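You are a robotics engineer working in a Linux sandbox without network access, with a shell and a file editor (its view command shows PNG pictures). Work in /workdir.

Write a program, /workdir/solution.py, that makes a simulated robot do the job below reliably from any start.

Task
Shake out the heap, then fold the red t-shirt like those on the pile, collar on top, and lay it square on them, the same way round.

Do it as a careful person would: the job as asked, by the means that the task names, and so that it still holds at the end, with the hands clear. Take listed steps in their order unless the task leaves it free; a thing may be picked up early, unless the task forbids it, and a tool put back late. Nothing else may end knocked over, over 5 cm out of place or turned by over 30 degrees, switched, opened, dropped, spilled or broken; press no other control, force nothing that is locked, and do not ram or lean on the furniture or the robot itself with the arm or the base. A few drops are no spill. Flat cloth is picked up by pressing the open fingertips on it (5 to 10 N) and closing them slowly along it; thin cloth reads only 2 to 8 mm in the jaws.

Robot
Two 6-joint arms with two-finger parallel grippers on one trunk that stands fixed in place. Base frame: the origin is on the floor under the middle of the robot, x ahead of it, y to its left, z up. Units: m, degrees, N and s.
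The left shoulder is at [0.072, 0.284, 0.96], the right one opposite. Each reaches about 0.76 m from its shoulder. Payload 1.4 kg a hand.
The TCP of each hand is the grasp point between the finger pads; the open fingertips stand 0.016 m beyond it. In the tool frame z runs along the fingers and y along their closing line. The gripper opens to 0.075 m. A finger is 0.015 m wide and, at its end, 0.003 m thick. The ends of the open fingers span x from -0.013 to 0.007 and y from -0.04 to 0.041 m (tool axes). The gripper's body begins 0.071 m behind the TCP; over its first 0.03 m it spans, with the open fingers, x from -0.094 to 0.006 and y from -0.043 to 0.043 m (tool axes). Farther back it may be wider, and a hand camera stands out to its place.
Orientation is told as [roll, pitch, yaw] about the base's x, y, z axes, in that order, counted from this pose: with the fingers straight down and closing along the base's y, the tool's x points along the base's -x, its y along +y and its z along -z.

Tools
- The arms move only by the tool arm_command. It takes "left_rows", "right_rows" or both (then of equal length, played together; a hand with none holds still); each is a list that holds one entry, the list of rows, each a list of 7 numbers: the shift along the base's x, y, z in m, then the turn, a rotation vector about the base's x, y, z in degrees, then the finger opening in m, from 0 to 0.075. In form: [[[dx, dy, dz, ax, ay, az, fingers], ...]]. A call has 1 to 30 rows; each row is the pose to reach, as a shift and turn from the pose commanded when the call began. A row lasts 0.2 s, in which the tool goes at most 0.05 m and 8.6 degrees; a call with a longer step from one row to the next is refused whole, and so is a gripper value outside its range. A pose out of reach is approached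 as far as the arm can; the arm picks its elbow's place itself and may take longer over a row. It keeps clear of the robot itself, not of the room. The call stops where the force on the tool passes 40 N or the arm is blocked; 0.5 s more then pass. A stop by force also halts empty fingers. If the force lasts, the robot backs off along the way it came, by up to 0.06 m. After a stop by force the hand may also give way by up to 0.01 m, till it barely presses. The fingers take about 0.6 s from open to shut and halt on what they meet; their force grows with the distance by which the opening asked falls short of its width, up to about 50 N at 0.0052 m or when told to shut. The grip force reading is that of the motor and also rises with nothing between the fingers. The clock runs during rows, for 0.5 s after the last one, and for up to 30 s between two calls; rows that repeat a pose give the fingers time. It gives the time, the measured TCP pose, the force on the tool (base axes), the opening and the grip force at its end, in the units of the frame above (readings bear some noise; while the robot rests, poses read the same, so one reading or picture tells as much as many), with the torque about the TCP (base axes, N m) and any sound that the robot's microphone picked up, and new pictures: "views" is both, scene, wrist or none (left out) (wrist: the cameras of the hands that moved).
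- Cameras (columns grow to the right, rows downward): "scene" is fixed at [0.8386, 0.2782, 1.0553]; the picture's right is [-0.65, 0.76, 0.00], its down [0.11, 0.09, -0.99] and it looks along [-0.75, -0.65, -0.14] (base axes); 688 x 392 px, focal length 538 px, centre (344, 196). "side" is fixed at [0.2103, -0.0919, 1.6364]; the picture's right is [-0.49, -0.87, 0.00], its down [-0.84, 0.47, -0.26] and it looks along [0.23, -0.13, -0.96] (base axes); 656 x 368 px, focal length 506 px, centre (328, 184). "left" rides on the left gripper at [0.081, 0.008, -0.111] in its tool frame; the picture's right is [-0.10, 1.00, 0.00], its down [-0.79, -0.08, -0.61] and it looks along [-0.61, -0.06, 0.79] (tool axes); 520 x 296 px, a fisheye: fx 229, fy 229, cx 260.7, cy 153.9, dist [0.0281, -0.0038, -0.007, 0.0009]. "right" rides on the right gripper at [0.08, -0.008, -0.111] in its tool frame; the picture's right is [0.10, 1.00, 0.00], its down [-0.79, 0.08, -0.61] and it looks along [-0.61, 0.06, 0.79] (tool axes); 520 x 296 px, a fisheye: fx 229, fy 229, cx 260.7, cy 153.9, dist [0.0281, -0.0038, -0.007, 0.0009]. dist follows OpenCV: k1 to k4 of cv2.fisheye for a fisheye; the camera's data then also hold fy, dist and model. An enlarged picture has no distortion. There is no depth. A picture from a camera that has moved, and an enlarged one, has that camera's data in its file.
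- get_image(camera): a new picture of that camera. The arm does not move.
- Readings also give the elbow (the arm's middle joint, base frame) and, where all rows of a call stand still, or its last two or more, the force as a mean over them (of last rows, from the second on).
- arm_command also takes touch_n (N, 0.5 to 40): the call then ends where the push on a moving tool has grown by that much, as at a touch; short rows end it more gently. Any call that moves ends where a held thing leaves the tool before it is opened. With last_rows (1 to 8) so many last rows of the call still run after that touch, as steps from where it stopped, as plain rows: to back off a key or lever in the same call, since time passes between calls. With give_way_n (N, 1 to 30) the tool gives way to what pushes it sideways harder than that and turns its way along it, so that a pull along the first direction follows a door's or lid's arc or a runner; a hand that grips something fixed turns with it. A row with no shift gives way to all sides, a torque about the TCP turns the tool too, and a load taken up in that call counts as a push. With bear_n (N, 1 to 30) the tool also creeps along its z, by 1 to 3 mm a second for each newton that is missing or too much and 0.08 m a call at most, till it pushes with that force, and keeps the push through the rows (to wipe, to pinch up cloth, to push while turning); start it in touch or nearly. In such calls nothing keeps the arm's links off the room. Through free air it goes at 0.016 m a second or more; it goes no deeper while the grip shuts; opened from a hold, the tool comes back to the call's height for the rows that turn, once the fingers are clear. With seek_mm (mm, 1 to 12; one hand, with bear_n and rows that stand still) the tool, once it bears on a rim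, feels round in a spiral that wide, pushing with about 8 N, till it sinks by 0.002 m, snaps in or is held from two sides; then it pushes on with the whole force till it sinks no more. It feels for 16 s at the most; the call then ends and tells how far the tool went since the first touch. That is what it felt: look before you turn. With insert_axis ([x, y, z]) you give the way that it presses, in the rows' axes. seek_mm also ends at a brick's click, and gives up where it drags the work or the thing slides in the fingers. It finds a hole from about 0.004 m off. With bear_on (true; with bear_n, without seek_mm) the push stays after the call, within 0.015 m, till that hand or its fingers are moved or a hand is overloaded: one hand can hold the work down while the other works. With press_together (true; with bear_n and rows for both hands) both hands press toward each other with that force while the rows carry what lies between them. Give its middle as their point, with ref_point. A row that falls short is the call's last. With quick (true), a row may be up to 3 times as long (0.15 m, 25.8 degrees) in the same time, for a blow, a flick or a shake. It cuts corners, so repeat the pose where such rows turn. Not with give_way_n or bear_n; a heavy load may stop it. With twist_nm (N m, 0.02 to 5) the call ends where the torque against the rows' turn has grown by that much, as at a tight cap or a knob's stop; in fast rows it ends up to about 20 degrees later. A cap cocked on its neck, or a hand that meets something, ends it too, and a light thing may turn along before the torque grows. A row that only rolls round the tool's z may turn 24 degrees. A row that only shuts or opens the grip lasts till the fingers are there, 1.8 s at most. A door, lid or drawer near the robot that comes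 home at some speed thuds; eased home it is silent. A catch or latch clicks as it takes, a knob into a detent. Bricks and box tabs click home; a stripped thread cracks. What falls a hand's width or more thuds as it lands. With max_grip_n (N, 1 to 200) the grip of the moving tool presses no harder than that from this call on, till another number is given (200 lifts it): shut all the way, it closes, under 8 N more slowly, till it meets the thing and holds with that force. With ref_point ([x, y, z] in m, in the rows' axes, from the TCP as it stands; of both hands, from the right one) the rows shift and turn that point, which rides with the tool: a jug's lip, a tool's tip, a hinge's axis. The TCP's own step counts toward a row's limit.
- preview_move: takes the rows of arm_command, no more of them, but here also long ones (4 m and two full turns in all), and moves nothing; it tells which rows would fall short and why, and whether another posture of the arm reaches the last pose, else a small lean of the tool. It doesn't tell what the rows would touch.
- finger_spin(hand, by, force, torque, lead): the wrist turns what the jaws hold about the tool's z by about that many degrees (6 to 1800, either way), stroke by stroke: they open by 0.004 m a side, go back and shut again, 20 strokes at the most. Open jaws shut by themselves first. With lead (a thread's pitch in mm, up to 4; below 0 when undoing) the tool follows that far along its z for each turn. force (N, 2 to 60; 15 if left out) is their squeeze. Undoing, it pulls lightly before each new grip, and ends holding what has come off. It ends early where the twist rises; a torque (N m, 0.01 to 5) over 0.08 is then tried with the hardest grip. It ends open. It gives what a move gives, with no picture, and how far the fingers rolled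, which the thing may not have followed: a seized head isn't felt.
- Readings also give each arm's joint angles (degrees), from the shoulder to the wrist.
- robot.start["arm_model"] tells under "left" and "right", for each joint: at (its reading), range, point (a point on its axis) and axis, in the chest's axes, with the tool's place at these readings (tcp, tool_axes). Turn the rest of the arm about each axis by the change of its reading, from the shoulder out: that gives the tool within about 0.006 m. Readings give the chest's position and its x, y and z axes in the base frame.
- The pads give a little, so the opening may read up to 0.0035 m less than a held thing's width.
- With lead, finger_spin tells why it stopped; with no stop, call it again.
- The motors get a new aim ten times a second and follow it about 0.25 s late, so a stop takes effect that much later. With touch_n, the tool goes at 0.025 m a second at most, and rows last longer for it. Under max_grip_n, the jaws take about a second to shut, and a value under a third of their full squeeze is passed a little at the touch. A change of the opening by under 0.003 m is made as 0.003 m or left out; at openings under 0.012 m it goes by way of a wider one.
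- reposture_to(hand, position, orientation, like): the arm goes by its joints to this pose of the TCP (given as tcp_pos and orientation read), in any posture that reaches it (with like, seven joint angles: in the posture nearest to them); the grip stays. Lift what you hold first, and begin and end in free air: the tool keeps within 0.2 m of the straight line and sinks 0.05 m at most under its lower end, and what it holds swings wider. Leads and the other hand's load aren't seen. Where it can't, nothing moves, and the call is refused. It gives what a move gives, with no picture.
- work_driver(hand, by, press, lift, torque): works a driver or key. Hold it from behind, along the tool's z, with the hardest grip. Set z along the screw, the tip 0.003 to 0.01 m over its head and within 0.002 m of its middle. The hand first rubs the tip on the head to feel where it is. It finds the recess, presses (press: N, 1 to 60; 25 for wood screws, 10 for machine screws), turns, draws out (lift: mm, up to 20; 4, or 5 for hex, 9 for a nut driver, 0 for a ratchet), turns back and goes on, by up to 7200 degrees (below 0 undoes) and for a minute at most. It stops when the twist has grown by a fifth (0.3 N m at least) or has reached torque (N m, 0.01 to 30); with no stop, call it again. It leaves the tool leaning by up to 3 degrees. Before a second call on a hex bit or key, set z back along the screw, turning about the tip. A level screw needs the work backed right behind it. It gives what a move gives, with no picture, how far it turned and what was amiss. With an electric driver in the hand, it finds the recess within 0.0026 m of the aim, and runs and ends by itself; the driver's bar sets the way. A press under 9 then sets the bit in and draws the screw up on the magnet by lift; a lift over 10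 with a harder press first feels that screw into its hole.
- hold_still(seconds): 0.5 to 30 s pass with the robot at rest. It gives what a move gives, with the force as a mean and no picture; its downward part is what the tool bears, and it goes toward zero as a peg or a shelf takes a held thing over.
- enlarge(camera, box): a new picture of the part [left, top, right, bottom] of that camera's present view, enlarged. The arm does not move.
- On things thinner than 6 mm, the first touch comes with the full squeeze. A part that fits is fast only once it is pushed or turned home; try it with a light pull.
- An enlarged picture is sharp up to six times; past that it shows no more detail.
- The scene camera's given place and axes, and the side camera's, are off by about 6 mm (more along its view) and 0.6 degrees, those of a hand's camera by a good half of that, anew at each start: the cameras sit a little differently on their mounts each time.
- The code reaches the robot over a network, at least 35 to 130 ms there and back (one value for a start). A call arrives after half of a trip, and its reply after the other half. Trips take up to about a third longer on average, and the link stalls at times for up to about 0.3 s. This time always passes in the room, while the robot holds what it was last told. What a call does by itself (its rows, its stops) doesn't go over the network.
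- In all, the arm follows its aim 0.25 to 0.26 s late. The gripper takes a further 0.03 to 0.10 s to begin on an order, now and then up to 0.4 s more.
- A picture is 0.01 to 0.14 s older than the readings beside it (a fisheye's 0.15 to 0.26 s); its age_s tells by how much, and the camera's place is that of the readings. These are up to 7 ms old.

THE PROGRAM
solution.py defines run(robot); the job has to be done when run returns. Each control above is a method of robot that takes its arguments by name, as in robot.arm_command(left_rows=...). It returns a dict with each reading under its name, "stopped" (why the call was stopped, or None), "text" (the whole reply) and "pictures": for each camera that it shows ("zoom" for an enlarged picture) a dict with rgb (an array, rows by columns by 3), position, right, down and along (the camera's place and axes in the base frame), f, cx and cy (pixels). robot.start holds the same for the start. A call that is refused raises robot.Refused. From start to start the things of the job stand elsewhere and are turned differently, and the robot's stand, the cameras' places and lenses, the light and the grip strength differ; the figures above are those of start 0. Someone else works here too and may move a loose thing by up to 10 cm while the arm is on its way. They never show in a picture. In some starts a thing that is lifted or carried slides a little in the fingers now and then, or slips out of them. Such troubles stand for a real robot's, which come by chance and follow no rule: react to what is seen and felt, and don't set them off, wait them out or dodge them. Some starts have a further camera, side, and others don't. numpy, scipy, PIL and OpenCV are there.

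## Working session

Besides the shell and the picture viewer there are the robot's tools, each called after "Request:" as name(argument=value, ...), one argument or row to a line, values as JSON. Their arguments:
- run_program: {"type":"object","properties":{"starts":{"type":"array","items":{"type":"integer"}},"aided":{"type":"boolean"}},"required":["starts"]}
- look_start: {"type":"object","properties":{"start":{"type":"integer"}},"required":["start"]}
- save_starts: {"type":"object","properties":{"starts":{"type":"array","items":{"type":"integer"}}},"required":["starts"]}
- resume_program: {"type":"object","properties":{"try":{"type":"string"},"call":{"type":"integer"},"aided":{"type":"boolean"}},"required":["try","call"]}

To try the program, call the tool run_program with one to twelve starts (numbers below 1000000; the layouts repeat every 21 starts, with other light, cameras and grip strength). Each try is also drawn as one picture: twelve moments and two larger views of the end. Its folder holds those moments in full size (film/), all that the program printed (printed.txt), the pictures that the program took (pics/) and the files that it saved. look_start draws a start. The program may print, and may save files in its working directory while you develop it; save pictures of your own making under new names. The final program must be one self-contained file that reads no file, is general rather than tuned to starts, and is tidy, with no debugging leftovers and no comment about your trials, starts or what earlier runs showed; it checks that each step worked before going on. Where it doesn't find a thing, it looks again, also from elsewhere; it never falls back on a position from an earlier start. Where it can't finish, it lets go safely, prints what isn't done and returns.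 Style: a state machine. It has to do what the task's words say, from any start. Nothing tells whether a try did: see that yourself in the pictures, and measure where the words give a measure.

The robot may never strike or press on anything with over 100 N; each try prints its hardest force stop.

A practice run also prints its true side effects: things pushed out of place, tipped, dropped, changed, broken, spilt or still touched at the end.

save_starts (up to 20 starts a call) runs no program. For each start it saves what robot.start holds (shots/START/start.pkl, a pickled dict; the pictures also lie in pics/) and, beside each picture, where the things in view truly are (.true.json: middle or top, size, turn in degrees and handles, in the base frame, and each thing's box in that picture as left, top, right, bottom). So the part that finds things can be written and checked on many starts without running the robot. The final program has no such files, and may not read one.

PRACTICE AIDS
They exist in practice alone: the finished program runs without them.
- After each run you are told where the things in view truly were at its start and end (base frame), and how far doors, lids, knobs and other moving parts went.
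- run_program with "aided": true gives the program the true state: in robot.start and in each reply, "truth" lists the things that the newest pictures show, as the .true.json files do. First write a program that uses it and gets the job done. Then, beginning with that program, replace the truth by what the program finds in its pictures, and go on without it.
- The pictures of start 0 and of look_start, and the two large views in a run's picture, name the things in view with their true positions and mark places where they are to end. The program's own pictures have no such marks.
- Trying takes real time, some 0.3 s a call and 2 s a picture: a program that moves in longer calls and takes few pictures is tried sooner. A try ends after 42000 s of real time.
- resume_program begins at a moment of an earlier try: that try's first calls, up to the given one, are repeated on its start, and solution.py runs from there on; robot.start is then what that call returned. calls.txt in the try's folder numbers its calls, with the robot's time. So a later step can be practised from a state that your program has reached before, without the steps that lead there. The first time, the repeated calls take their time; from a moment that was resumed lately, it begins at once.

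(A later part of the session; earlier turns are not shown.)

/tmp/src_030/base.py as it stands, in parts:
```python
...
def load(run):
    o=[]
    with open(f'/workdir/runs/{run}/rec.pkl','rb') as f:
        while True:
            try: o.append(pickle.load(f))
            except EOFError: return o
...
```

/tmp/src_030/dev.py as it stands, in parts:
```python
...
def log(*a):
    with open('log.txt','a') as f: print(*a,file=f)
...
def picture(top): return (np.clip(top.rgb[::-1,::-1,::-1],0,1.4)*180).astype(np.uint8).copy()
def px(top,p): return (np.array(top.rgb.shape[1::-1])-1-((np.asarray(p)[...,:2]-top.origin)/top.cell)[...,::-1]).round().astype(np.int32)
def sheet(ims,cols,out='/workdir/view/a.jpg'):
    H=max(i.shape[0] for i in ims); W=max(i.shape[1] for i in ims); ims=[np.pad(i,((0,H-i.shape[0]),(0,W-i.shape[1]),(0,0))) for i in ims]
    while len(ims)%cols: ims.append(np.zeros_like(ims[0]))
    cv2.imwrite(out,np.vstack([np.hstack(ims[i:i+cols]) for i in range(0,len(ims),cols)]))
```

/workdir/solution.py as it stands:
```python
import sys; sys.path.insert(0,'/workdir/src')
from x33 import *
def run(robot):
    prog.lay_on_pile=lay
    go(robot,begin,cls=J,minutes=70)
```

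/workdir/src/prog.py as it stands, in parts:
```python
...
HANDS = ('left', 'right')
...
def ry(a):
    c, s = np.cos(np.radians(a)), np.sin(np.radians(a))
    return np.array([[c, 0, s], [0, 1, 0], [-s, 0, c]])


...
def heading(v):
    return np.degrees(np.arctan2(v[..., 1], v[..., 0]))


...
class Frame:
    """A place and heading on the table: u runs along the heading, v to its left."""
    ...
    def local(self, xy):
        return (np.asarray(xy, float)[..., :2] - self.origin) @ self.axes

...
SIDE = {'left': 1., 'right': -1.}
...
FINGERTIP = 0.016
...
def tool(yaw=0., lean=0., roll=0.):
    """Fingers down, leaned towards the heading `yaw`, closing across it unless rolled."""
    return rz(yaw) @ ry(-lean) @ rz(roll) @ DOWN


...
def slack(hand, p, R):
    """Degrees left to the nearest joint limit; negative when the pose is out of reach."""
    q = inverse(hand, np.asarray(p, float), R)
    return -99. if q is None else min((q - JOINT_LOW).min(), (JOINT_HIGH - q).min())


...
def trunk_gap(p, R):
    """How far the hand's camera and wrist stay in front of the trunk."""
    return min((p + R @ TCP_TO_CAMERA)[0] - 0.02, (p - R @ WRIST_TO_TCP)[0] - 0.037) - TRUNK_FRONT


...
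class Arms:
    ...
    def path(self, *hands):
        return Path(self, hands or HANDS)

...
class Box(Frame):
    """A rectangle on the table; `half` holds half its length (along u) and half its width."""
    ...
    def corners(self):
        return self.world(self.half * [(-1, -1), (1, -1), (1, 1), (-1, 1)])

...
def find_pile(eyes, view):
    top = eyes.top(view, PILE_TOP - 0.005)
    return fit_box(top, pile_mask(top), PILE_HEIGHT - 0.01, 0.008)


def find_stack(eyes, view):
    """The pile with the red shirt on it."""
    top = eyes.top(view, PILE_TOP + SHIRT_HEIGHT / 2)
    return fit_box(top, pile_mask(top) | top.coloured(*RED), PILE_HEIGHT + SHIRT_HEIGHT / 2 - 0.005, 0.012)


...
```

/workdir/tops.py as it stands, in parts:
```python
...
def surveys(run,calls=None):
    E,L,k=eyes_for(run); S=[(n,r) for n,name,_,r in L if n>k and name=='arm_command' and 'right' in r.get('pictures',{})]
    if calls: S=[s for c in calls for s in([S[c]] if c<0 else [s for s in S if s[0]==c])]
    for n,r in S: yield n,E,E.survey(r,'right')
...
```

```bash
cd /workdir; cat > /tmp/w1.py <<'E'
"""w1.py RUNS: true corner widths of the parcel before and after the lay"""
import sys,glob; sys.path.insert(0,'/workdir')
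from tops import *
for run in sys.argv[1].split(','):
  for d in sorted(glob.glob(f'/workdir/runs/{run}_start*')):
    R=d.split('/')[-1]; txt=open(d+'/log.txt').read().split('\n')
    marks=[(l.split()[1],int(l.split()[3])) for l in txt if l.startswith('==')]
    if not any(m[0]=='check_stack' for m in marks): continue
    try: L=load(R)
    except Exception as e: print(R,'no rec'); continue
    for st,n in marks:
        if st not in('turn_round','stack','check_stack') or n+1>=len(L): continue
        t=next((t for t in L[n+1][3].get('truth',[]) if t['name'].startswith('red')),None)
        if not t: continue
        c=np.array(t['corners'])[:,:2]; nk=np.array(t['neck'])[:2]; o=np.argsort(np.linalg.norm(c-nk,axis=1)); sh,fo=c[o[:2]],c[o[2:]]
        F=Frame(*fo.mean(0),heading(sh.mean(0)-fo.mean(0))); oc=F.local(np.array(t['own_corners']))
        print(R[:12],st[:7].ljust(7),'shoulder %.3f fold %.3f neck u %.3f v %.3f top %.3f'%(np.linalg.norm(sh[0]-sh[1]),np.linalg.norm(fo[0]-fo[1]),*F.local(nk),t['top_z']),'hem',oc[:2].round(3).tolist(),'sl v',oc[2:,1].round(3).tolist())
E
python3 /tmp/w1.py 029,030,031,032,033
```

```text
029_start66 turn_ro shoulder 0.150 fold 0.161 neck u 0.196 v -0.001 top 0.785 hem [[0.205, -0.019], [0.205, 0.018]] sl v [0.015, -0.067]
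029_start66 stack   shoulder 0.157 fold 0.157 neck u 0.191 v -0.003 top 0.787 hem [[0.203, -0.024], [0.2, 0.019]] sl v [0.01, -0.073]
029_start66 check_s shoulder 0.168 fold 0.143 neck u 0.194 v -0.006 top 0.830 hem [[0.196, 0.045], [0.169, -0.051]] sl v [-0.031, 0.073]
029_start67 turn_ro shoulder 0.132 fold 0.173 neck u 0.205 v 0.011 top 0.787 hem [[0.208, -0.019], [0.188, 0.043]] sl v [0.085, -0.021]
029_start67 stack   shoulder 0.136 fold 0.169 neck u 0.198 v 0.012 top 0.785 hem [[0.203, -0.021], [0.176, 0.051]] sl v [0.085, -0.02]
029_start67 check_s shoulder 0.156 fold 0.165 neck u 0.209 v 0.003 top 0.824 hem [[0.183, 0.043], [0.144, -0.081]] sl v [-0.05, 0.027]
029_start71 turn_ro shoulder 0.145 fold 0.161 neck u 0.194 v -0.008 top 0.787 hem [[0.204, -0.021], [0.202, 0.006]] sl v [-0.004, -0.033]
029_start71 stack   shoulder 0.155 fold 0.145 neck u 0.195 v -0.010 top 0.791 hem [[0.205, -0.024], [0.204, 0.012]] sl v [-0.003, -0.034]
029_start71 check_s shoulder 0.167 fold 0.141 neck u 0.194 v -0.027 top 0.834 hem [[0.184, 0.068], [0.161, -0.048]] sl v [-0.007, 0.055]
029_start73 turn_ro shoulder 0.153 fold 0.166 neck u 0.199 v -0.002 top 0.785 hem [[0.215, -0.046], [0.2, 0.01]] sl v [0.029, 0.066]
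029_start73 stack   shoulder 0.154 fold 0.159 neck u 0.195 v -0.005 top 0.789 hem [[0.212, -0.051], [0.195, 0.013]] sl v [0.025, 0.053]
029_start73 check_s shoulder 0.190 fold 0.151 neck u 0.203 v -0.039 top 0.831 hem [[0.172, 0.094], [0.15, -0.033]] sl v [-0.029, -0.06]
029_start73 check_s shoulder 0.146 fold 0.154 neck u 0.210 v -0.017 top 0.830 hem [[0.185, 0.083], [0.143, -0.026]] sl v [-0.003, -0.047]
029_start76 turn_ro shoulder 0.153 fold 0.152 neck u 0.186 v 0.008 top 0.797 hem [[0.145, -0.036], [0.135, 0.025]] sl v [0.036, -0.024]
029_start76 stack   shoulder 0.141 fold 0.147 neck u 0.183 v 0.016 top 0.794 hem [[0.152, -0.027], [0.137, 0.025]] sl v [0.037, -0.026]
029_start76 check_s shoulder 0.200 fold 0.145 neck u 0.194 v -0.017 top 0.825 hem [[0.211, 0.089], [0.206, -0.06]] sl v [-0.045, 0.048]
029_start79 turn_ro shoulder 0.147 fold 0.162 neck u 0.205 v 0.005 top 0.792 hem [[0.191, -0.027], [0.189, 0.026]] sl v [0.013, -0.047]
029_start79 stack   shoulder 0.149 fold 0.152 neck u 0.204 v 0.005 top 0.791 hem [[0.191, -0.029], [0.184, 0.032]] sl v [0.01, -0.05]
029_start79 check_s shoulder 0.168 fold 0.149 neck u 0.214 v -0.007 top 0.828 hem [[0.145, 0.046], [0.163, -0.055]] sl v [-0.018, 0.054]
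030_start101 turn_ro shoulder 0.163 fold 0.176 neck u 0.211 v 0.006 top 0.788 hem [[0.197, -0.036], [0.184, 0.039]] sl v [-0.009, 0.033]
030_start101 stack   shoulder 0.169 fold 0.167 neck u 0.212 v 0.007 top 0.788 hem [[0.2, -0.04], [0.179, 0.051]] sl v [-0.01, 0.033]
030_start101 check_s shoulder 0.156 fold 0.167 neck u 0.222 v -0.022 top 0.829 hem [[0.187, 0.051], [0.136, -0.072]] sl v [0.003, -0.039]
030_start103 turn_ro shoulder 0.164 fold 0.183 neck u 0.220 v -0.007 top 0.797 hem [[0.192, -0.042], [0.179, 0.056]] sl v [-0.04, 0.017]
030_start103 stack   shoulder 0.168 fold 0.172 neck u 0.220 v -0.006 top 0.796 hem [[0.19, -0.043], [0.173, 0.058]] sl v [-0.041, 0.016]
030_start103 check_s shoulder 0.211 fold 0.182 neck u 0.216 v -0.055 top 0.824 hem [[0.161, 0.066], [0.104, -0.102]] sl v [0.012, 0.034]
030_start86 turn_ro shoulder 0.175 fold 0.188 neck u 0.212 v 0.007 top 0.791 hem [[0.179, -0.036], [0.179, 0.072]] sl v [0.048, -0.015]
030_start86 stack   shoulder 0.180 fold 0.166 neck u 0.219 v 0.008 top 0.787 hem [[0.19, -0.037], [0.175, 0.083]] sl v [0.048, -0.012]
030_start86 check_s shoulder 0.173 fold 0.162 neck u 0.233 v -0.033 top 0.834 hem [[0.149, 0.079], [0.108, -0.122]] sl v [-0.045, 0.029]
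030_start86 check_s shoulder 0.179 fold 0.194 neck u 0.226 v -0.032 top 0.827 hem [[0.132, 0.052], [0.03, -0.105]] sl v [-0.025, 0.015]
030_start93 turn_ro shoulder 0.178 fold 0.187 neck u 0.213 v -0.001 top 0.781 hem [[0.193, -0.064], [0.185, 0.056]] sl v [-0.008, 0.022]
030_start93 stack   shoulder 0.185 fold 0.174 neck u 0.213 v -0.003 top 0.781 hem [[0.195, -0.068], [0.179, 0.061]] sl v [-0.012, 0.019]
030_start93 check_s shoulder 0.238 fold 0.180 neck u 0.219 v -0.070 top 0.824 hem [[0.155, 0.088], [0.117, -0.087]] sl v [0.017, 0.072]
030_start93 check_s shoulder 0.236 fold 0.178 neck u 0.223 v -0.068 top 0.816 hem [[0.159, 0.089], [0.12, -0.087]] sl v [0.017, 0.073]
030_start93 check_s shoulder 0.228 fold 0.216 neck u 0.212 v -0.077 top 0.823 hem [[0.121, 0.091], [0.106, -0.066]] sl v [0.01, 0.108]
030_start99 turn_ro shoulder 0.143 fold 0.175 neck u 0.216 v -0.003 top 0.792 hem [[0.193, -0.07], [0.172, 0.034]] sl v [-0.039, 0.007]
030_start99 stack   shoulder 0.148 fold 0.168 neck u 0.214 v -0.003 top 0.790 hem [[0.195, -0.074], [0.166, 0.043]] sl v [-0.041, 0.005]
030_start99 check_s shoulder 0.184 fold 0.170 neck u 0.218 v -0.005 top 0.819 hem [[0.193, 0.097], [0.146, -0.073]] sl v [0.035, -0.014]
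031_start105 turn_ro shoulder 0.187 fold 0.187 neck u 0.219 v 0.018 top 0.803 hem [[0.173, -0.003], [0.142, 0.039]] sl v [0.064, -0.029]
031_start105 stack   shoulder 0.191 fold 0.168 neck u 0.219 v 0.017 top 0.803 hem [[0.176, -0.008], [0.152, 0.043]] sl v [0.058, -0.03]
031_start105 check_s shoulder 0.166 fold 0.164 neck u 0.259 v -0.063 top 0.830 hem [[0.103, 0.062], [0.097, -0.017]] sl v [-0.028, 0.045]
031_start108 turn_ro shoulder 0.177 fold 0.177 neck u 0.224 v 0.006 top 0.790 hem [[0.172, -0.054], [0.172, 0.021]] sl v [0.031, 0.024]
031_start108 stack   shoulder 0.186 fold 0.166 neck u 0.220 v 0.005 top 0.791 hem [[0.171, -0.057], [0.169, 0.02]] sl v [0.029, 0.021]
031_start108 check_s shoulder 0.176 fold 0.162 neck u 0.233 v -0.041 top 0.832 hem [[0.157, 0.074], [0.102, -0.056]] sl v [-0.036, 0.006]
031_start109 turn_ro shoulder 0.174 fold 0.196 neck u 0.205 v -0.008 top 0.793 hem [[0.099, -0.03], [0.17, 0.027]] sl v [0.071, -0.019]
031_start109 stack   shoulder 0.183 fold 0.183 neck u 0.206 v -0.008 top 0.792 hem [[0.108, -0.028], [0.176, 0.032]] sl v [0.07, -0.018]
031_start119 turn_ro shoulder 0.165 fold 0.175 neck u 0.221 v -0.004 top 0.806 hem [[0.161, -0.039], [0.166, -0.019]] sl v [0.028, 0.053]
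031_start119 stack   shoulder 0.175 fold 0.164 neck u 0.220 v -0.001 top 0.799 hem [[0.163, -0.046], [0.168, -0.015]] sl v [0.028, 0.054]
031_start119 stack   shoulder 0.175 fold 0.169 neck u 0.215 v -0.000 top 0.794 hem [[0.152, -0.063], [0.164, -0.018]] sl v [0.027, 0.052]
031_start119 stack   shoulder 0.176 fold 0.169 neck u 0.215 v -0.001 top 0.792 hem [[0.145, -0.071], [0.164, -0.018]] sl v [0.027, 0.052]
031_start119 check_s shoulder 0.149 fold 0.156 neck u 0.226 v -0.034 top 0.853 hem [[0.131, 0.081], [0.1, -0.021]] sl v [-0.002, 0.023]
031_start121 turn_ro shoulder 0.136 fold 0.178 neck u 0.210 v 0.018 top 0.786 hem [[0.179, -0.015], [0.185, 0.018]] sl v [0.025, -0.015]
031_start121 stack   shoulder 0.143 fold 0.163 neck u 0.213 v 0.018 top 0.791 hem [[0.184, -0.019], [0.179, 0.028]] sl v [0.025, -0.014]
031_start121 check_s shoulder 0.170 fold 0.159 neck u 0.228 v -0.033 top 0.828 hem [[0.153, 0.058], [0.128, -0.048]] sl v [-0.008, 0.035]
031_start125 turn_ro shoulder 0.162 fold 0.175 neck u 0.218 v 0.004 top 0.791 hem [[0.194, -0.027], [0.175, 0.029]] sl v [0.039, 0.0]
031_start125 stack   shoulder 0.166 fold 0.164 neck u 0.217 v 0.003 top 0.785 hem [[0.195, -0.029], [0.172, 0.038]] sl v [0.035, -0.004]
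031_start125 check_s shoulder 0.149 fold 0.151 neck u 0.236 v -0.024 top 0.825 hem [[0.173, 0.105], [0.118, -0.039]] sl v [-0.02, 0.025]
032_start106 turn_ro shoulder 0.206 fold 0.199 neck u 0.204 v 0.003 top 0.786 hem [[0.175, -0.024], [0.196, 0.013]] sl v [-0.006, -0.017]
032_start106 stack   shoulder 0.211 fold 0.174 neck u 0.206 v 0.005 top 0.793 hem [[0.177, -0.024], [0.197, 0.016]] sl v [-0.003, -0.014]
032_start106 check_s shoulder 0.205 fold 0.179 neck u 0.211 v -0.016 top 0.830 hem [[0.157, 0.101], [0.173, -0.073]] sl v [-0.015, 0.014]
033_start106 turn_ro shoulder 0.213 fold 0.197 neck u 0.203 v 0.007 top 0.794 hem [[0.176, -0.022], [0.193, 0.012]] sl v [-0.004, -0.018]
033_start106 stack   shoulder 0.214 fold 0.191 neck u 0.203 v 0.008 top 0.781 hem [[0.173, -0.026], [0.193, 0.013]] sl v [-0.004, -0.016]
033_start106 check_s shoulder 0.225 fold 0.197 neck u 0.212 v -0.015 top 0.823 hem [[0.165, 0.09], [0.177, -0.105]] sl v [-0.03, 0.029]
```

```bash
cd /workdir; cat coll.py | head -60; cat > /tmp/w2.py <<'E'
import sys; sys.path.insert(0,'/workdir/src')
from prog import *
for px_,py in ((.42,-.215),(.44,-.215),(.46,-.215),(.44,-.18),(.46,-.18)):
  print('pile',px_,py)
  for name,x,z,tilts in (('hang',px_+.11+.035,1.02,(10,20,30,40)),('end',px_-.095,.795,(55,65,75,85))):
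    for h in HANDS:
      o=[]
      for t in tilts:
        ok=[]
        for inward in range(0,71,5):
            R=ry(-t)@tool(-90*SIDE[h],inward); p=np.array([x,py+SIDE[h]*.08,z])-FINGERTIP*R[:,2]
            if slack(h,p,R)>4 and (z>.95 or trunk_gap(p,R)>0): ok.append(inward)
        o.append(f'{t}:{ok[0]}-{ok[-1]}' if ok else f'{t}:-')
      print('  ',name,h,o)
E
python3 /tmp/w2.py
```

```text
import sys,re; sys.path.insert(0,'/workdir/src')
from dev import *
from prog import *
def skeleton(h,p,R):
    q=inverse(h,p,R); s=-SIDE[h]; M=rz(s*q[0]); a=BASE[h]+M@[.02,0,0]; M=M@ry(q[1]); b=a+M@[0,0,UPPER_ARM]; M=M@ry(q[2]-90); b2=b+M@[.05,0,FOREARM_RISE]; c=b+M@[FOREARM,0,FOREARM_RISE]
    d=p-R@WRIST_TO_TCP; T=lambda *v:p+R@np.array(v,float)
    return [(a,b),(b2,c),(c,d),(d,T(-.044,0,-.08)),(T(-.044,-.02,-.07),T(-.044,.02,-.07)),(T(0,0,-.11),T(.081,0,-.111)),(T(-.03,0,-.06),T(0,0,.01))]
def dist(A,B):
    t=np.linspace(0,1,9)[:,None]; a=np.array([p+t*(q-p) for p,q in A]); b=np.array([p+t*(q-p) for p,q in B])
    return np.linalg.norm(a[:,None,:,None]-b[None,:,None,:],axis=-1).min((2,3))
if 0:
    S=pickle.load(open('runs/014_start13/samples.pkl','rb')); X=[];Y=[]
    for G,t in S:
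        if 'body' in t:
            for h in HANDS:
                for l in t.split('\n'):
                    if l.startswith(h) and 'body' in l and len(sys.argv)>1: print(h,G[h][0],inverse(h,*G[h][:2]).round(),l[22:34])
            continue
        if 'row 1' in t: continue
        X.append(dist(*[skeleton(h,*G[h][:2]) for h in HANDS])); Y.append('other arm' in t)
    X=np.array(X);Y=np.array(Y); print(len(Y),Y.sum())
    gap=lambda r:(X-r[:,None]-r[None,:]).min((1,2))
    f=lambda r:np.logaddexp(0,np.where(Y,1,-1)*gap(r)/.004).sum()+(((r-.055)/.02)**2).sum()
    r=minimize(f,np.full(7,.055),method='Powell').x; g=gap(r); print(r,((g<0)!=Y).sum(),'max gap of hits',np.sort(g[Y])[-6:],'min gap of free',np.sort(g[~Y])[:6])
RAD=np.array([0.06,0.047,0.061,0.025,0.008,0.012,0.014])
def arm_gap(G): return (dist(*[skeleton(h,*G[h][:2]) for h in HANDS])-RAD[:,None]-RAD[None,:]).min()
def body_gap(h,p,R):
    B=np.array([[a+s*(b-a) for s in np.linspace(0,1,7)] for a,b in skeleton(h,p,R)[1:]])
    d=np.stack([np.maximum(B[...,0]-.165,0),np.maximum(np.maximum(B[...,2]-.851,.826-B[...,2]),0)],-1); return (np.linalg.norm(d,axis=-1)-np.array([.047,.038,.025,.007,.018,.014])[:,None]).min()
pile 0.42 -0.215
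   hang left ['10:-', '20:70-70', '30:55-70', '40:40-70']
   hang right ['10:-', '20:0-30', '30:0-50', '40:0-50']
   end left ['55:55-65', '65:-', '75:-', '85:-']
   end right ['55:-', '65:-', '75:-', '85:65-70']
pile 0.44 -0.215
   hang left ['10:-', '20:-', '30:65-70', '40:50-70']
   hang right ['10:-', '20:-', '30:0-50', '40:0-50']
   end left ['55:35-70', '65:50-60', '75:-', '85:-']
   end right ['55:-', '65:-', '75:-', '85:60-70']
pile 0.46 -0.215
   hang left ['10:-', '20:-', '30:-', '40:60-70']
   hang right ['10:-', '20:-', '30:0-45', '40:0-50']
   end left ['55:0-70', '65:35-60', '75:40-45', '85:-']
   end right ['55:35-35', '65:-', '75:-', '85:65-65']
pile 0.44 -0.18
   hang left ['10:-', '20:70-70', '30:55-70', '40:40-70']
   hang right ['10:-', '20:-', '30:0-60', '40:0-60']
   end left ['55:35-65', '65:50-50', '75:-', '85:-']
   end right ['55:-', '65:-', '75:-', '85:65-70']
pile 0.46 -0.18
   hang left ['10:-', '20:-', '30:65-70', '40:45-70']
   hang right ['10:-', '20:-', '30:0-50', '40:0-60']
   end left ['55:0-65', '65:35-55', '75:40-40', '85:-']
   end right ['55:45-45', '65:-', '75:-', '85:70-70']
```

```bash
cd /workdir; cat src/p7_slide.py; cat /tmp/k1.py | head -60
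```

```text
# ------------------------------------------------ sliding the tray and pile
#
# The pile lies where only the right hand reaches, and only two hands can lay the shirt neatly. So the pile is
# towed in by a fingertip on its top and, once the shirt lies on it, pushed back by two fingertips at its side.
# Either way it runs on an arc whose curvature grows with the distance between its middle and the line of force.
# Places are rows of (x, y, angle).

SHOULDER = BASE['right'][:2]
TOWED_RADIUS, PUSHED_RADIUS = 0.112, 0.095
TOW_AREA = np.array([0.072, 0.053])
PUSH_REACH = (([20, 40, 60, 80, 94, 98], [0.675, 0.65, 0.605, 0.545, 0.51, 0]),
              ([58, 62, 80, 100, 120, 140, 160], [0, 0.59, 0.54, 0.485, 0.44, 0.405, 0.38]))
TRAY_STOPOVER = Frame(0.56, 0.07, 80)


def wall_pose(wall, above=0.):
    return at_height(wall.origin, TABLE_Z + 0.042 + above), tool(wall.angle, 46)


def tray_grip(tray, goal):
    """A hand and a place on the tray's walls that it reaches both before and after the slide, or None."""
    length, width = tray.half
    holds = [((-length + 0.045, width - 0.002), 0), ((-length + 0.025, width - 0.002), 0), ((length - 0.045, width - 0.002), 180),
             ((-length + 0.002, width - 0.045), -90), ((length - 0.002, width - 0.045), -90)]
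    for hand in ('right', 'left'):
        for hold in holds:
            poses = [wall_pose(place.moved(*hold), above) for place in (tray, goal) for above in (0, 0.08)]
            if all(slack(hand, p + 0.006 * unit(BASE[hand] - p), R) > 1 and trunk_gap(p, R) > 0 for p, R in poses):
                return hand, hold


def slide_tray(arms, tray, goal):
    """Pinch the tray's wall and slide it to the goal or, if no grip allows that, to a stopover; returns where to."""
    goal = goal if tray_grip(tray, goal) else TRAY_STOPOVER
    if not tray_grip(tray, goal):
        raise Trouble('the tray is out of reach')
    hand, hold = tray_grip(tray, goal)
    start, end = tray.moved(*hold), goal.moved(*hold)

    def at(wall, above=0.):
        return {hand: wall_pose(wall, above)}

    path = arms.path(hand).fingers(0.06).to(at(start, 0.08), by_joints=True).to(at(start), step=0.02)
    path.fingers(0.).wait(1).run(max_grip_n=15)
    if not arms.holds(hand):
        raise Trouble("the fingers missed the tray's wall")
    if hand == 'right' and np.linalg.norm(end.origin - start.origin) > 0.2:
        azimuth = 0.7 * max(heading(wall.origin - SHOULDER) for wall in (start, end))
        reach = max(np.linalg.norm(wall.origin - SHOULDER) for wall in (start, end)) - 0.04
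        path.to(at(Frame(*SHOULDER + reach * towards(azimuth), azimuth + 25), 0.002), step=0.03, turn=6)
    path.to(at(end, 0.002), step=0.03, turn=6).wait(1).run()
    let_go(path, [hand], 0.04).to(at(end, 0.08), step=0.03).run(max_grip_n=200)
    return Box(*goal.place, tray.half)


def on_arc(start, end, share):
    """The place after this share of the arc from start to end."""
    turn = end[..., 2] - start[..., 2]
    scale = share * np.sinc(share * turn / 360) / np.sinc(turn / 360)
    chord = turned(end[..., :2] - start[..., :2], (share - 1) * turn / 2) * scale[..., None]
    return start + np.concatenate([chord, share * turn[..., None]], -1)


def course_of(start, end):
    """The way that the pile's middle goes along the arc, in the pile's own axes, and its turn in radians."""
    turn = end[..., 2] - start[..., 2]
    return turned(end[..., :2] - start[..., :2], -start[..., 2] - turn / 2) / np.sinc(turn / 360)[..., None], np.radians(turn)


def tow_holds(start, end, half):
    """Where on the pile to press for each arc, and a cost that is infinite where it can't be done."""
    course, turn = course_of(start, end)
    length = np.linalg.norm(course, axis=-1) + 1e-9
    course = course / length[..., None]
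    ahead = np.linspace(-0.06, 0.08, 8)[:, None]
    holds = ahead[..., None] * course + (TOWED_RADIUS ** 2 * turn / length)[..., None] * course[..., ::-1] * [1, -1]
    costs = np.where((abs(holds) < TOW_AREA).all(-1), length * (2 + 40 * np.maximum(0.03 - ahead, 0)), np.inf)
    for share in (0, 0.5, 1):
        place = on_arc(start, end, share)
        point = place[..., :2] + turned(holds, place[..., 2])
        reach = np.linalg.norm(point - SHOULDER, axis=-1)
        costs += np.where((point[..., 0] > 0.28) & (reach < 0.675), 4 * np.maximum(reach - 0.58, 0), np.inf)
    best = costs.argmin(0), np.arange(len(turn))
    return holds[best], costs[best]


def push_holds(start, end, half):
    """For each arc: where on the pile's side to push, heading which way and with which roll of the hand; and the cost."""
    course, turn = course_of(start, end)
    face = np.round(heading(course) / 90)
    ahead, aside = (turned(course, -90 * face) + 1e-9).T
    depth, width = np.where(face % 2, half[1], half[0]), np.where(face % 2, half[0], half[1])
    line = -(PUSHED_RADIUS ** 2 * turn + depth * aside) / ahead
    offset = np.clip(line, 0.058 - width, width - 0.058)
    hold = turned(np.column_stack([-depth, offset]), 90 * face)
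    slant, beside = abs(aside / ahead) / 0.45, abs(line - offset) / 0.025
    costs = np.where((slant < 1) & (beside < 1), 2 * ahead + 0.5 * slant ** 4 + 0.5 * beside ** 4, np.inf) + [[0], [0.3]]
    for share in (0, 0.5, 1):
        place = on_arc(start, end, share)
        point, direction = place[:, :2] + turned(hold, place[:, 2]), place[:, 2] + 90 * face
        across_arm = abs(wrap(direction - heading(point - SHOULDER)))
        spare = np.array([np.interp(across_arm, *reach) for reach in PUSH_REACH]) - np.linalg.norm(point - SHOULDER, axis=-1)
        behind = point[:, 0] - (0.16 if share else 0.19) * np.cos(np.radians(direction))
        costs += np.where((spare > 0) & (behind > TRUNK_FRONT + 0.02), 5 * np.maximum(0.03 - spare, 0), np.inf)
    return np.column_stack([hold, 90 * face, 180 * costs.argmin(0)]), costs.min(0)


def plan_slide(pile, goal, tolerance, holds_for, allowed):
    """The first arc, as (hold, end), of the cheapest way to the goal; None if it is best to stay.

    Random arcs are added backwards from the goal; of the places they start at, the best in each neighbourhood is kept.
    """
    def arcs(starts, ends):
        holds, costs = holds_for(starts, ends, pile.half)
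        free = allowed(on_arc(starts, ends, 0.33)) & allowed(on_arc(starts, ends, 0.67)) & allowed(ends)
        length, turn = np.linalg.norm((ends - starts)[:, :2], axis=1), abs(ends - starts)[:, 2]
        inexact = (off_goal(ends) < 8) * (0.1 * length / tolerance[0]) ** 2
        return holds, np.where(free & (length < 0.3) & (turn < 100), 1 + costs + inexact, np.inf)

    def off_goal(places):
        off = places - goal
        return ((off[..., :2] / tolerance[:2]) ** 2).sum(-1) + (wrap(off[..., 2]) / tolerance[2]) ** 2

    random = np.random.default_rng(0)
    close = goal + random.normal(size=(1500, 3)) * tolerance * random.uniform(0, 2, (1500, 1))
    places, to_go = close, off_goal(close)
    for _ in range(5):
        parents = random.integers(len(places), size=20000)
        length = random.uniform(0.02, 0.3, len(parents))
        turn = random.uniform(-1, 1, len(parents)) * np.minimum(750 * length, 100)
        starts = places[parents] + np.column_stack([length[:, None] * towards(random.uniform(0, 360, len(parents))), turn])
        places, to_go = np.vstack([places, starts]), np.r_[to_go, to_go[parents] + arcs(starts, places[parents])[1]]
        order = np.argsort(to_go)[:np.isfinite(to_go).sum()]
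        cells = np.round(places[order] / [0.02, 0.02, 10]) @ [1e6, 1e3, 1]
        keep = order[np.unique(cells, return_index=True)[1]]
        places, to_go = places[keep], to_go[keep]
    ends, to_go = np.vstack([close, places]), np.r_[off_goal(close), to_go]
    ends[:, 2] = pile.angle + wrap(ends[:, 2] - pile.angle)
    holds, costs = arcs(np.broadcast_to(pile.place, ends.shape), ends)
    best = (costs + to_go).argmin()
    return (holds[best], ends[best]) if costs[best] + to_go[best] < off_goal(pile.place) else None


def tow(arms, hold, start, end):
    """Press on the pile at `hold` and lead it along the arc, turning the fingers with it."""
    places = [on_arc(start, end, share) for share in np.linspace(0, 1, 7)]
    points = [Frame(*place).world(hold) for place in places]
    spin = np.array([place[2] - heading(point - SHOULDER) for place, point in zip(places, points)])

    def at(i, above=None):
        outward = points[i] - SHOULDER
        depth = np.interp(np.linalg.norm(outward), [0.25, 0.33, 0.48, 0.62], [0.012, 0.018, 0.027, 0.038])
        for lean in range(10, 60, 2):
            R = tool(heading(outward), lean, np.clip(spin[i] - spin[3], -60, 60))
            p = at_height(points[i], PILE_TOP) - FINGERTIP * R[:, 2]
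            if slack('right', p - depth * UP, R) > 4:
                break
        return {'right': (p + (-depth if above is None else above) * UP, R)}

    path = arms.path('right').fingers(0.)
    path.to(at(0, 0.08), by_joints=True).to(at(0, 0.012), step=0.025).to(at(0), step=0.015).wait(1)
    for i in range(1, len(points)):
        path.to(at(i), step=0.03)
    path.wait(1).to(at(-1, 0.02), step=0.02).to(at(-1, 0.08)).run()


def push(arms, hold, start, end):
    """Push the pile's lowest shirt along the arc, with both open fingertips just over the table, which they feel for first."""
    leans = range(30, 13, -2) if hold[3] else sorted(range(18, 47, 2), key=lambda lean: abs(lean - 38))

    def at(share, back=0., above=0.):
        contact = Frame(*on_arc(start, end, share)).moved(hold[:2], hold[2])
        tips = at_height(contact.world([-back - (0.006 if hold[3] else 0.01), 0]), TABLE_Z - 0.003 + above)
        poses = [(tips - FINGERTIP * R[:, 2], R) for R in (tool(contact.angle, lean, hold[3]) for lean in leans)]
        return {'right': next((pose for pose in poses if slack('right', *pose) > 3), poses[0])}

    path = arms.path('right').fingers(0.075)
    path.to(at(0, 0.035, 0.12), by_joints=True).to(at(0, 0.035, 0.04), step=0.035).to(at(0, 0.035), step=0.015).run()
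    above = np.clip(arms.lag('right')[2] + 0.002, 0.006, 0.013)
    path.to(at(0, 0.035, above)).to(at(0, 0, above), step=0.02).run()
    for share in np.linspace(0, 1, 7)[1:]:
        path.to(at(share, -0.005 * share, above), step=0.025, turn=6)
    path.to(at(1, 0.03, 0.018), step=0.025).to(at(1, 0.04, 0.12)).run()
import sys; sys.path.insert(0,'/workdir/src'); sys.path.insert(0,'/workdir')
from fake import *
f=Fake('016_start13:0'); J=Job(f); A=J.arms
Y0,A0=-.01,3
class C:
    offset=lambda *a:np.zeros(2)
    sleeve_hold=lambda s,F,side:np.array([min(.32,.69-F.origin[0]),s.v]); v=.21
    hem_corner=lambda *a:np.array([0,.16])
    far_ends=lambda s:[]
    inward=lambda s,t:np.array([1.,0])*0
    fold_edge=lambda s,P:(P.moved([-P.half[0],0],180),.064)
    span=lambda *a:(0,.064)
    tip=lambda s,d,near:np.array(near)
C=C()
only=[a for a in sys.argv[1:] if '=' not in a]
for a in sys.argv[1:]:
    if '=' in a: exec(a)
def test(name,fn,pt=MIDDLE):
    if only and not any(o in name for o in only): return
    A.path().to({'left':ASIDE['left'],'right':viewpoint(pt)},by_joints=True,opening=0.).run()
    f.bad=[]; f.close=[]; f.n=0; t=f.r['t']
    try: fn(); A.path().to({'left':ASIDE['left'],'right':viewpoint(pt)},by_joints=True,opening=0.).run(); e=''
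    except Exception as x: e=repr(x)
    print(name,'t %.0f'%(f.r['t']-t),e,'bad',len(f.bad),[(b[:3],b[3].round(2),None if b[4] is None else b[4].round()) for b in f.bad[:2]],f.close)
if __name__=='__main__':
  for e in(.2,.25,.3,.35,.4):
    J.eyes.corner=np.array([e,.35]); hx=J.hem_x; print('hem_x',hx)
    S=J.shirt=Frame(hx,0,0); T=lambda *p:[np.array(q) for q in p]
    def span(v):
        def st(s,most): s.half_span=min(v,most)
        Spread.stretch=st
    span(.148)
    test(' fling',lambda:J.shake_by_hem(C,T((hx+.01,.15),(hx+.01,-.15))))
    for C.v in(.17,.215): test(' page',lambda:J.turn_over(C))
    test(' draw',lambda:J.take_hem(C,T((.385,.15),(.385,-.15))).draw_to(hx))
    span(.22)
    test(' heap',lambda:J.shake_by_ends(C,T((e+.06,-.19),(e+.135,-.35))))
    test(' sleeves',lambda:J.shake_by_ends(C,T((min(hx+.33,.66),.22),(min(hx+.33,.66),-.22))))
    span(.27); test(' diag',lambda:J.shake_by_ends(C,T((hx+.3,.22),(hx+.03,-.15))))
    for C.v in(.17,.215):
      for h in HANDS: test(' fold '+h,lambda:Side(A,C,Frame(hx,Y0,A0),h).fold())
    test(' half',lambda:fold_hem_to_collar(A,C,S,e))
    test(' swing',lambda:swing_round(A,C,Box(.54,-.02,-4,[.102,.087]),max(.3,e-.03)))
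    P=Box(max(.42,hx+.055),-.24,2,[.102,.087])
    for a in(165,180,192): test(f' lay{a}',lambda:lay_on_pile(A,C,Box(max(.27,e-.07)+.225,.0,a,[.107,.087]),P))
    for h in HANDS: test(' tuck',lambda:tuck_in(A,C,S,h,(.37,.12)))
    C.tip=lambda d:P.world([-.1,.08]); J.shirt_at=P.origin; test(' off',lambda:J.move_to_middle(C,PILE_HEIGHT))
```

```bash
cd /workdir; ls exp exp/src_030; grep -n -i -B2 -A14 "def pat\|pat(" exp/src_030/*.py exp/*030* 2>/dev/null | head -70; grep -n "check_stack" -A8 runs/030_start93/log.txt | cut -c1-170 | head -40
```

```text
exp:
e2.py
e3.py
e4.py
e5.py
e_common_016.py
src_029
src_030
src_031

exp/src_030:
__pycache__
base.py
dev.py
e_common.py
harness.py
p1_geom.py
p2_arms.py
p3_cam.py
p4_things.py
p5_shirt.py
p6_moves.py
p7_slide.py
p8_job.py
prog.py
exp/src_030/p2_arms.py-42-        return p, R
exp/src_030/p2_arms.py-43-
exp/src_030/p2_arms.py:44:    def path(self, *hands):
exp/src_030/p2_arms.py-45-        return Path(self, hands or HANDS)
exp/src_030/p2_arms.py-46-
exp/src_030/p2_arms.py-47-    def play(self, rows, views=None, **options):
exp/src_030/p2_arms.py-48-        count = len(next(iter(rows.values())))
exp/src_030/p2_arms.py-49-        for first in range(0, count, 30):
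exp/src_030/p2_arms.py-50-            part = {h: r[first:first + 30] for h, r in rows.items()}
exp/src_030/p2_arms.py-51-            arguments = {h + '_rows': [[[*map(float, p - self.aim[h][0]), *map(float, to_rotvec(R @ self.aim[h][1].T)),
exp/src_030/p2_arms.py-52-                                         float(opening)] for p, R, opening in r]] for h, r in part.items()}
exp/src_030/p2_arms.py-53-            if views and first + 30 >= count:
exp/src_030/p2_arms.py-54-                arguments['views'] = views
exp/src_030/p2_arms.py-55-            try:
exp/src_030/p2_arms.py-56-                self.reply = self.robot.arm_command(**arguments, **options)
exp/src_030/p2_arms.py-57-            except self.robot.Refused as refusal:
exp/src_030/p2_arms.py-58-                raise Trouble(f'a move was refused: {refusal}')
--
exp/src_030/prog.py-227-        return p, R
exp/src_030/prog.py-228-
exp/src_030/prog.py:229:    def path(self, *hands):
exp/src_030/prog.py-230-        return Path(self, hands or HANDS)
exp/src_030/prog.py-231-
exp/src_030/prog.py-232-    def play(self, rows, views=None, **options):
exp/src_030/prog.py-233-        count = len(next(iter(rows.values())))
exp/src_030/prog.py-234-        for first in range(0, count, 30):
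exp/src_030/prog.py-235-            part = {h: r[first:first + 30] for h, r in rows.items()}
exp/src_030/prog.py-236-            arguments = {h + '_rows': [[[*map(float, p - self.aim[h][0]), *map(float, to_rotvec(R @ self.aim[h][1].T)),
exp/src_030/prog.py-237-                                         float(opening)] for p, R, opening in r]] for h, r in part.items()}
exp/src_030/prog.py-238-            if views and first + 30 >= count:
exp/src_030/prog.py-239-                arguments['views'] = views
exp/src_030/prog.py-240-            try:
exp/src_030/prog.py-241-                self.reply = self.robot.arm_command(**arguments, **options)
exp/src_030/prog.py-242-            except self.robot.Refused as refusal:
exp/src_030/prog.py-243-                raise Trouble(f'a move was refused: {refusal}')
177:== check_stack call 71 t 269 min 94
178-#72 t273.0 15s | l [0.372 0.358 1.206] F[ 0 -1 -2] w0.0 g42 | r [ 0.432 -0.176  1.347] F[1 0 1] w0.0 g44 
179-     truth red [0.426, -0.22, 0.792] [[0.478, -0.127, 0.778], [0.445, -0.303, 0.783], [0.448, -0.199, 0.788], [0.525, -0.142, 0.754]] [0.546, -0.283, 0.755] 0.36 0.82
180-    find_cloth . . -> area 0.054 len 0.256 hem 0.41
181-    find_parcel <prog.TopView object at 0x7fb98c987c50> -> Box([ 0.427 -0.216 87.267] [0.216 0.226])
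182-    neckline . . Frame([ 0.539 -0.221 -2.733]) 0.796 -> 2.1898515
183-  > lay_on_pile . . Box([ 0.427 -0.216 -2.733] [0.226 0.216]) 0.782 Box([ 0.421 -0.228  3.667] [0.208 0.174])
184-#74 t277.6 15s | l [ 0.332 -0.115  0.849] F[-1  2  0] w49.6 g0 | r [ 0.321 -0.303  0.855] F[-1 -1  2] w50.3 g0 
185-     truth red [0.426, -0.22, 0.792] [[0.478, -0.127, 0.778], [0.445, -0.303, 0.783], [0.448, -0.199, 0.788], [0.525, -0.142, 0.754]] [0.546, -0.283, 0.755] 0.36 0.82
--
192:check_stack: stopped in row 4 (right hand): the held thing left the tool; the commanded pose is now the measured one
193-#77 t285.0 80s | l [ 0.328 -0.086  0.874] F[ 2  0 -1] w29.7 g0 | r [ 0.318 -0.328  0.9  ] F[ 0  3 -3] w29.8 g0 
194:== check_stack call 77 t 285 min 100
195-#78 t288.8 12s | l [0.375 0.356 1.204] F[1 0 1] w0.0 g45 | r [ 0.425 -0.167  1.354] F[ 0  0 -3] w0.0 g39 
196-     truth red [0.424, -0.218, 0.79] [[0.477, -0.124, 0.779], [0.446, -0.301, 0.783], [0.447, -0.197, 0.788], [0.529, -0.137, 0.759]] [0.548, -0.278, 0.762] 0.37 0.81
197-    find_cloth . . -> area 0.055 len 0.258 hem 0.39
198-    find_parcel <prog.TopView object at 0x7fb98c987c50> -> Box([ 0.428 -0.215 -2.514] [0.229 0.213])
199-    neckline . . Frame([ 0.543 -0.22  -2.514]) 0.796 -> 2.9510345
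200-  > lay_on_pile . . Box([ 0.428 -0.215 -2.514] [0.229 0.213]) 0.782 Box([ 0.421 -0.228  3.667] [0.208 0.174])
201-#80 t293.5 13s | l [ 0.33  -0.111  0.851] F[-2  4  0] w50.0 g0 | r [ 0.321 -0.302  0.853] F[-1 -1  0] w49.6 g0 
202-     truth red [0.424, -0.218, 0.79] [[0.477, -0.124, 0.779], [0.446, -0.301, 0.783], [0.447, -0.197, 0.788], [0.529, -0.137, 0.759]] [0.548, -0.278, 0.762] 0.37 0.81
--
211:check_stack: right hand out of reach, approached as far as the arm can: row 17 (row 17: the arm would meet the robot's body; short by 0.011 m and 9.0 degrees)
212-#85 t316.6 44s | l [ 0.304 -0.134  0.823] F[ 1 -2  0] w30.4 g0 | r [ 0.264 -0.305  0.774] F[ 0  0 -2] w29.9 g0  right hand out of reach, approached as far as the arm 
213-freeing the hands: right hand out of reach, approached as far as the arm can: row 4 (row 4: the arm would meet the robot's body; short by 0.017 m and 0.0 degrees)
214-#86 t318.0 32s | l [ 0.293 -0.123  0.838] F[ 2 -4 -2] w30.4 g0 | r [ 0.266 -0.306  0.778] F[ 0  0 -3] w29.9 g0  right hand out of reach, approached as far as the arm 
215-freeing the hands: right hand out of reach, approached as far as the arm can: row 4 (row 4: the arm would meet the robot's body; short by 0.022 m and 0.0 degrees)
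216-#87 t319.5 14s | l [ 0.282 -0.117  0.857] F[ 2 -3 -2] w30.4 g0 | r [ 0.265 -0.306  0.779] F[ 0 -1 -3] w29.9 g0  right hand out of reach, approached as far as the arm 
217-freeing the hands: right hand out of reach, approached as far as the arm can: row 4 (row 4: the arm would meet the robot's body; short by 0.023 m and 0.0 degrees)
218:== check_stack call 87 t 320 min 120
219-#88 t323.9 54s | l [0.37  0.362 1.206] F[2 0 0] w0.0 g44 | r [ 0.43  -0.167  1.353] F[-1 -2 -2] w0.0 g44 
220-     truth red [0.411, -0.236, 0.792] [[0.437, -0.132, 0.781], [0.439, -0.29, 0.783], [0.43, -0.215, 0.785], [0.456, -0.113, 0.741]] [0.546, -0.29, 0.776] 0.38 0.823
221-    find_cloth . . -> area 0.059 len 0.262 hem 0.50
222-    find_parcel <prog.TopView object at 0x7fb976c87c50> -> Box([ 0.424 -0.227  4.132] [0.228 0.233])
223-  >> draw_to_middle . 0.042
224-#89 t329.3 42s | l [0.37  0.362 1.206] F[0 0 0] w0.0 g44 | r [ 0.372 -0.145  0.805] F[-1 -1  4] w35.0 g0 
225-#90 t332.4 110s | l [0.37  0.362 1.206] F[1 0 0] w0.0 g44 | r [ 0.369 -0.149  0.825] F[ 1  1 -2] w4.4 g10 
226-#91 t336.2 77s | l [0.37  0.362 1.207] F[-1 -1 -1] w0.0 g45 | r [0.402 0.135 0.897] F[-4 -7 -2] w30.4 g0 
```

```bash
cd /workdir; grep -n -i "pat" runs/030_start*/log.txt | grep -v path | cut -c1-160 | head; grep -n -i "\bpat\b" -A14 runs/030_start93/solution.py 2>/dev/null | head -40; ls runs/030_start93 | head; cat src/dev.py | head -60
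```

```text
runs/030_start86/log.txt:240:patted
runs/030_start99/log.txt:194:patted
calls.txt
film
film.png
log.txt
pics
printed.txt
rec.pkl
solution.py
import sys,time,pickle,re,os
sys.path.insert(0,'/workdir/src')
import numpy as np, cv2
np.set_printoptions(precision=3,suppress=True,linewidth=200)
def log(*a):
    with open('log.txt','a') as f: print(*a,file=f)
def start_no(): return int(re.search(r'start(\d+)',os.getcwd()).group(1))
class Rec:
    """Dev wrapper: logs and keeps every reply."""
    def __init__(s,robot):
        s._r=robot; s.start=robot.start; s.Refused=robot.Refused; s.n=0; s.T={}; s.job=None; s.dump('start',{},robot.start)
    def dump(s,name,kw,r):
        for t in r.get('truth',[]): s.T[t['name']]=t
        with open('rec.pkl','ab') as f: pickle.dump((s.n,name,kw,r),f)
    def __getattr__(s,name):
        def call(**kw):
            t=time.time(); r=getattr(s._r,name)(**kw); s.n+=1; s.dump(name,kw,r)
            if name=='arm_command':
                extra=[l for l in r['text'].split('\n') if l and not l.startswith(('t:','left_','right_','chest','left joint','right joint'))]
                o=f"#{s.n} t{r['t']:.1f} {time.time()-t:.0f}s"
                for h in('left','right'):
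                    if h+'_rows' in kw: o+=f" | {h[0]} {np.array(r[h+'_tcp_pos'])} F{np.array(r[h+'_force']).round().astype(int)} w{r[h+'_gripper_width']*1000:.1f} g{r[h+'_grip_force']:.0f}"
                log(o,r['stopped'] or '',*extra)
                for t in r.get('truth',[]):
                    if not kw.get('views'): break
                    if t['name'].startswith('red'): log('     truth red',t.get('centre'),t.get('own_corners'),t.get('neck'),t.get('lies_open'),t.get('top_z'))
                    else: log('     truth',t['name'][:13],t.get('centre'),t.get('yaw'),t.get('tilt'))
            return r
        return call
def load(run):
    o=[]
    with open(f'/workdir/runs/{run}/rec.pkl','rb') as f:
        while True:
            try: o.append(pickle.load(f))
            except EOFError: return o
def picture(top): return (np.clip(top.rgb[::-1,::-1,::-1],0,1.4)*180).astype(np.uint8).copy()
def px(top,p): return (np.array(top.rgb.shape[1::-1])-1-((np.asarray(p)[...,:2]-top.origin)/top.cell)[...,::-1]).round().astype(np.int32)
def sheet(ims,cols,out='/workdir/view/a.jpg'):
    H=max(i.shape[0] for i in ims); W=max(i.shape[1] for i in ims); ims=[np.pad(i,((0,H-i.shape[0]),(0,W-i.shape[1]),(0,0))) for i in ims]
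    while len(ims)%cols: ims.append(np.zeros_like(ims[0]))
    cv2.imwrite(out,np.vstack([np.hstack(ims[i:i+cols]) for i in range(0,len(ims),cols)]))
```

```bash
cd /workdir; cat runs/030_start99/solution.py | head -50; sed -n 183,200p runs/030_start99/log.txt | cut -c1-200; sed -n 232,246p runs/030_start86/log.txt | cut -c1-200
```

```text
import sys; sys.path.insert(0,'/workdir/src')
from harness import *
n=start_no()
if n in(89,93,101,98): prog.LAY.update(tilt=55,comb=True)
if n in(90,99,103,94): prog.LAY.update(tilt=55,opening=.035,inset=.01)
_fof=Cloth.flaw_of_fold
def flaw_of_fold(s,frame,side):
    log('    widths',side,[round(float(s.extent(frame,side,u,u+.06)),3) for u in np.arange(.02,.36,.06)]); return _fof(s,frame,side)
Cloth.flaw_of_fold=flaw_of_fold
class J(Job):
    def check_stack(self):
        nxt=Job.check_stack(self)
        if self.stacked and n in(86,89,90,93,99,104):
            path=self.arms.path('right').fingers(.05)
            for v in(-.045,.045):
                pose={'right':fingertips_at('right',at_height(self.pile.world([-.09,v]),PILE_TOP+.002),self.pile.angle,10,lean=-10)}
                path.to(raised(pose,.07),by_joints=True).to(pose,step=.02).wait(1).run(); path.to(raised(pose,.07),step=.03)
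            path.run(); log('patted'); self.find_parcel(self.pile.angle,PILE_TOP)
        return nxt
def run(robot):
    go(robot,minutes=135,cls=J)
#74 t277.1 279s | l [ 0.372 -0.145  0.88 ] F[ 3 -5  0] w2.9 g6 | r [ 0.378 -0.312  0.885] F[ 3  1 -1] w5.0 g50 
#75 t281.0 165s | l [ 0.295 -0.031  0.941] F[ 0 -5 -1] w34.6 g0 | r [ 0.302 -0.317  0.901] F[ 0 -3 -2] w34.9 g0 
== check_stack call 75 t 281 min 96
#76 t284.8 14s | l [0.373 0.359 1.206] F[-2 -1 -2] w0.0 g39 | r [ 0.429 -0.173  1.35 ] F[-1 -2 -4] w0.0 g39 
     truth red [0.434, -0.225, 0.795] [[0.519, -0.123, 0.771], [0.483, -0.295, 0.788], [0.467, -0.188, 0.795], [0.497, -0.235, 0.782]] [0.55, -0.223, 0.763] 0.3 0.819
    find_cloth . . -> area 0.047 len 0.248 hem 0.00
    find_parcel <prog.TopView object at 0x7f5a019abc50> -> Box([ 0.426 -0.23   7.313] [0.219 0.189])
    neckline . . Frame([ 0.535 -0.216  7.313]) 0.796 -> 2.9583907
#78 t290.5 56s | r [ 0.34  -0.277  0.805] F[-3  1  4] w50.0 g0 
#79 t293.1 88s | r [ 0.333 -0.187  0.805] F[0 0 2] w50.0 g0 
#80 t294.3 45s | r [ 0.327 -0.189  0.865] F[ 0 -2 -1] w50.0 g0 
patted
#81 t299.1 15s | r [ 0.43  -0.172  1.348] F[4 1 4] w0.0 g38 
     truth red [0.434, -0.225, 0.794] [[0.519, -0.123, 0.771], [0.483, -0.295, 0.788], [0.466, -0.188, 0.795], [0.497, -0.235, 0.782]] [0.55, -0.224, 0.763] 0.31 0.817
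    find_cloth . . -> area 0.048 len 0.252 hem 0.00
    find_parcel <prog.TopView object at 0x7f5a019abc50> -> Box([ 0.425 -0.232  6.352] [0.223 0.187])
== return_pile call 81 t 299 min 99
#82 t300.4 5s | r [ 0.43  -0.171  1.348] F[ 0 -1  0] w0.0 g38 
#96 t355.2 10s | l [0.377 0.355 1.204] F[ 1  0 -3] w0.0 g39 | r [ 0.427 -0.179  1.352] F[0 0 0] w0.0 g40 
     truth red [0.393, -0.228, 0.795] [[0.439, -0.171, 0.792], [0.349, -0.335, 0.742], [0.427, -0.249, 0.783], [0.464, -0.206, 0.782]] [0.539, -0.248, 0.783] 0.32 0.827
    find_cloth . . -> area 0.051 len 0.272 hem 0.00
    find_parcel <prog.TopView object at 0x7f1236403c50> -> Box([ 0.419 -0.233 91.673] [0.183 0.236])
    neckline . . Frame([ 0.536 -0.23   1.673]) 0.796 -> 2.8310156
#98 t360.9 38s | r [ 0.35  -0.267  0.806] F[0 0 3] w50.2 g0 
#99 t363.5 74s | r [ 0.347 -0.176  0.808] F[1 0 3] w50.2 g0 
#100 t364.7 39s | r [ 0.341 -0.177  0.864] F[ 0  0 -2] w50.2 g0 
patted
#101 t369.7 15s | r [ 0.427 -0.174  1.348] F[-1 -1 -3] w0.0 g40 
     truth red [0.391, -0.229, 0.792] [[0.438, -0.173, 0.792], [0.348, -0.335, 0.742], [0.427, -0.249, 0.783], [0.463, -0.206, 0.782]] [0.537, -0.247, 0.783] 0.33 0.822
    find_cloth . . -> area 0.051 len 0.274 hem 0.00
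    find_parcel <prog.TopView object at 0x7f1236403c50> -> Box([ 0.417 -0.233  1.994] [0.237 0.182])
== return_pile call 101 t 370 min 124
#102 t371.0 5s | r [ 0.425 -0.174  1.352] F[-1  0 -4] w0.0 g40 
```

```bash
cd /workdir; cat > /tmp/w3.py <<'E'
import sys; sys.path.insert(0,'/workdir')
from tops import *
R='033_start106'; ims=[]
Y=Box(.423,-.223,-3,[.1145,.0945])
for n,E,v in surveys(R,[21,34]):
    z=.772 if n==21 else .792
    top=E.top(v,z,(.423-.16,.423+.16,-.223-.15,-.223+.15),.0006); im=picture(top)
    cv2.polylines(im,[px(top,Y.corners())],True,(255,0,0),1)
    P=find_pile(E,v) if n==21 else find_stack(E,v)
    cv2.polylines(im,[px(top,P.corners())],True,(0,255,0),1); print(P.place,2*P.half)
    if n==34:
        t=[t for t in load(R)[n][3]['truth'] if t['name'].startswith('red')][0]
        for c in t['corners']: cv2.circle(im,tuple(px(top,c)),3,(0,255,255),-1)
    ims.append(im)
sheet(ims,2)
E
python3 /tmp/w3.py; sed -n 1,270p src/p3_cam.py | grep -n "def \|class "
```

```text
[ 0.417 -0.22  87.758] [0.172 0.205]
[ 0.408 -0.227 89.519] [0.222 0.218]
9:class View:
12:    def __init__(self, picture, hand, reply):
18:    def correct(self, turn, shift=0.):
25:    def _distort(self, angle):
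29:    def project(self, points):
40:    def rays(self, pixels):
52:    def on_plane(self, pixels, z):
57:def sample(image, pixels, order=1):
61:def clear_of_hand(picture, opening):
76:def table_colour(view):
84:class TableEdges:
89:    def __init__(self, view, white):
98:    def _line(self, edge, offset, span, slope, count):
109:    def search(self, edge, limits, span, most_slope):
122:    def _trace(self, edge, pixels, inward):
134:    def misfit(self, corner):
139:        def off(edge, z):
147:def robust_fit(misfits, priors, start):
151:        def errors(y):
159:class Eyes:
162:    def __init__(self, robot):
168:    def view(self, reply, hand):
172:    def calibrate(self, reply):
187:        def misfits(x):
200:    def _find_edges(self, edges, doubt):
214:    def survey(self, reply, hand):
220:        def misfits(x):
227:    def enlarged(self, view, points):
236:    def top(self, view, z, box=None, cell=0.002):
241:class TopView:
244:    def __init__(self, view, white, z, box, cell):
253:    def coloured(self, hues, chroma):
257:    def outline(self, mask):
265:    def in_sight(self, points):
269:    def value(self, image, points, order=1):
```

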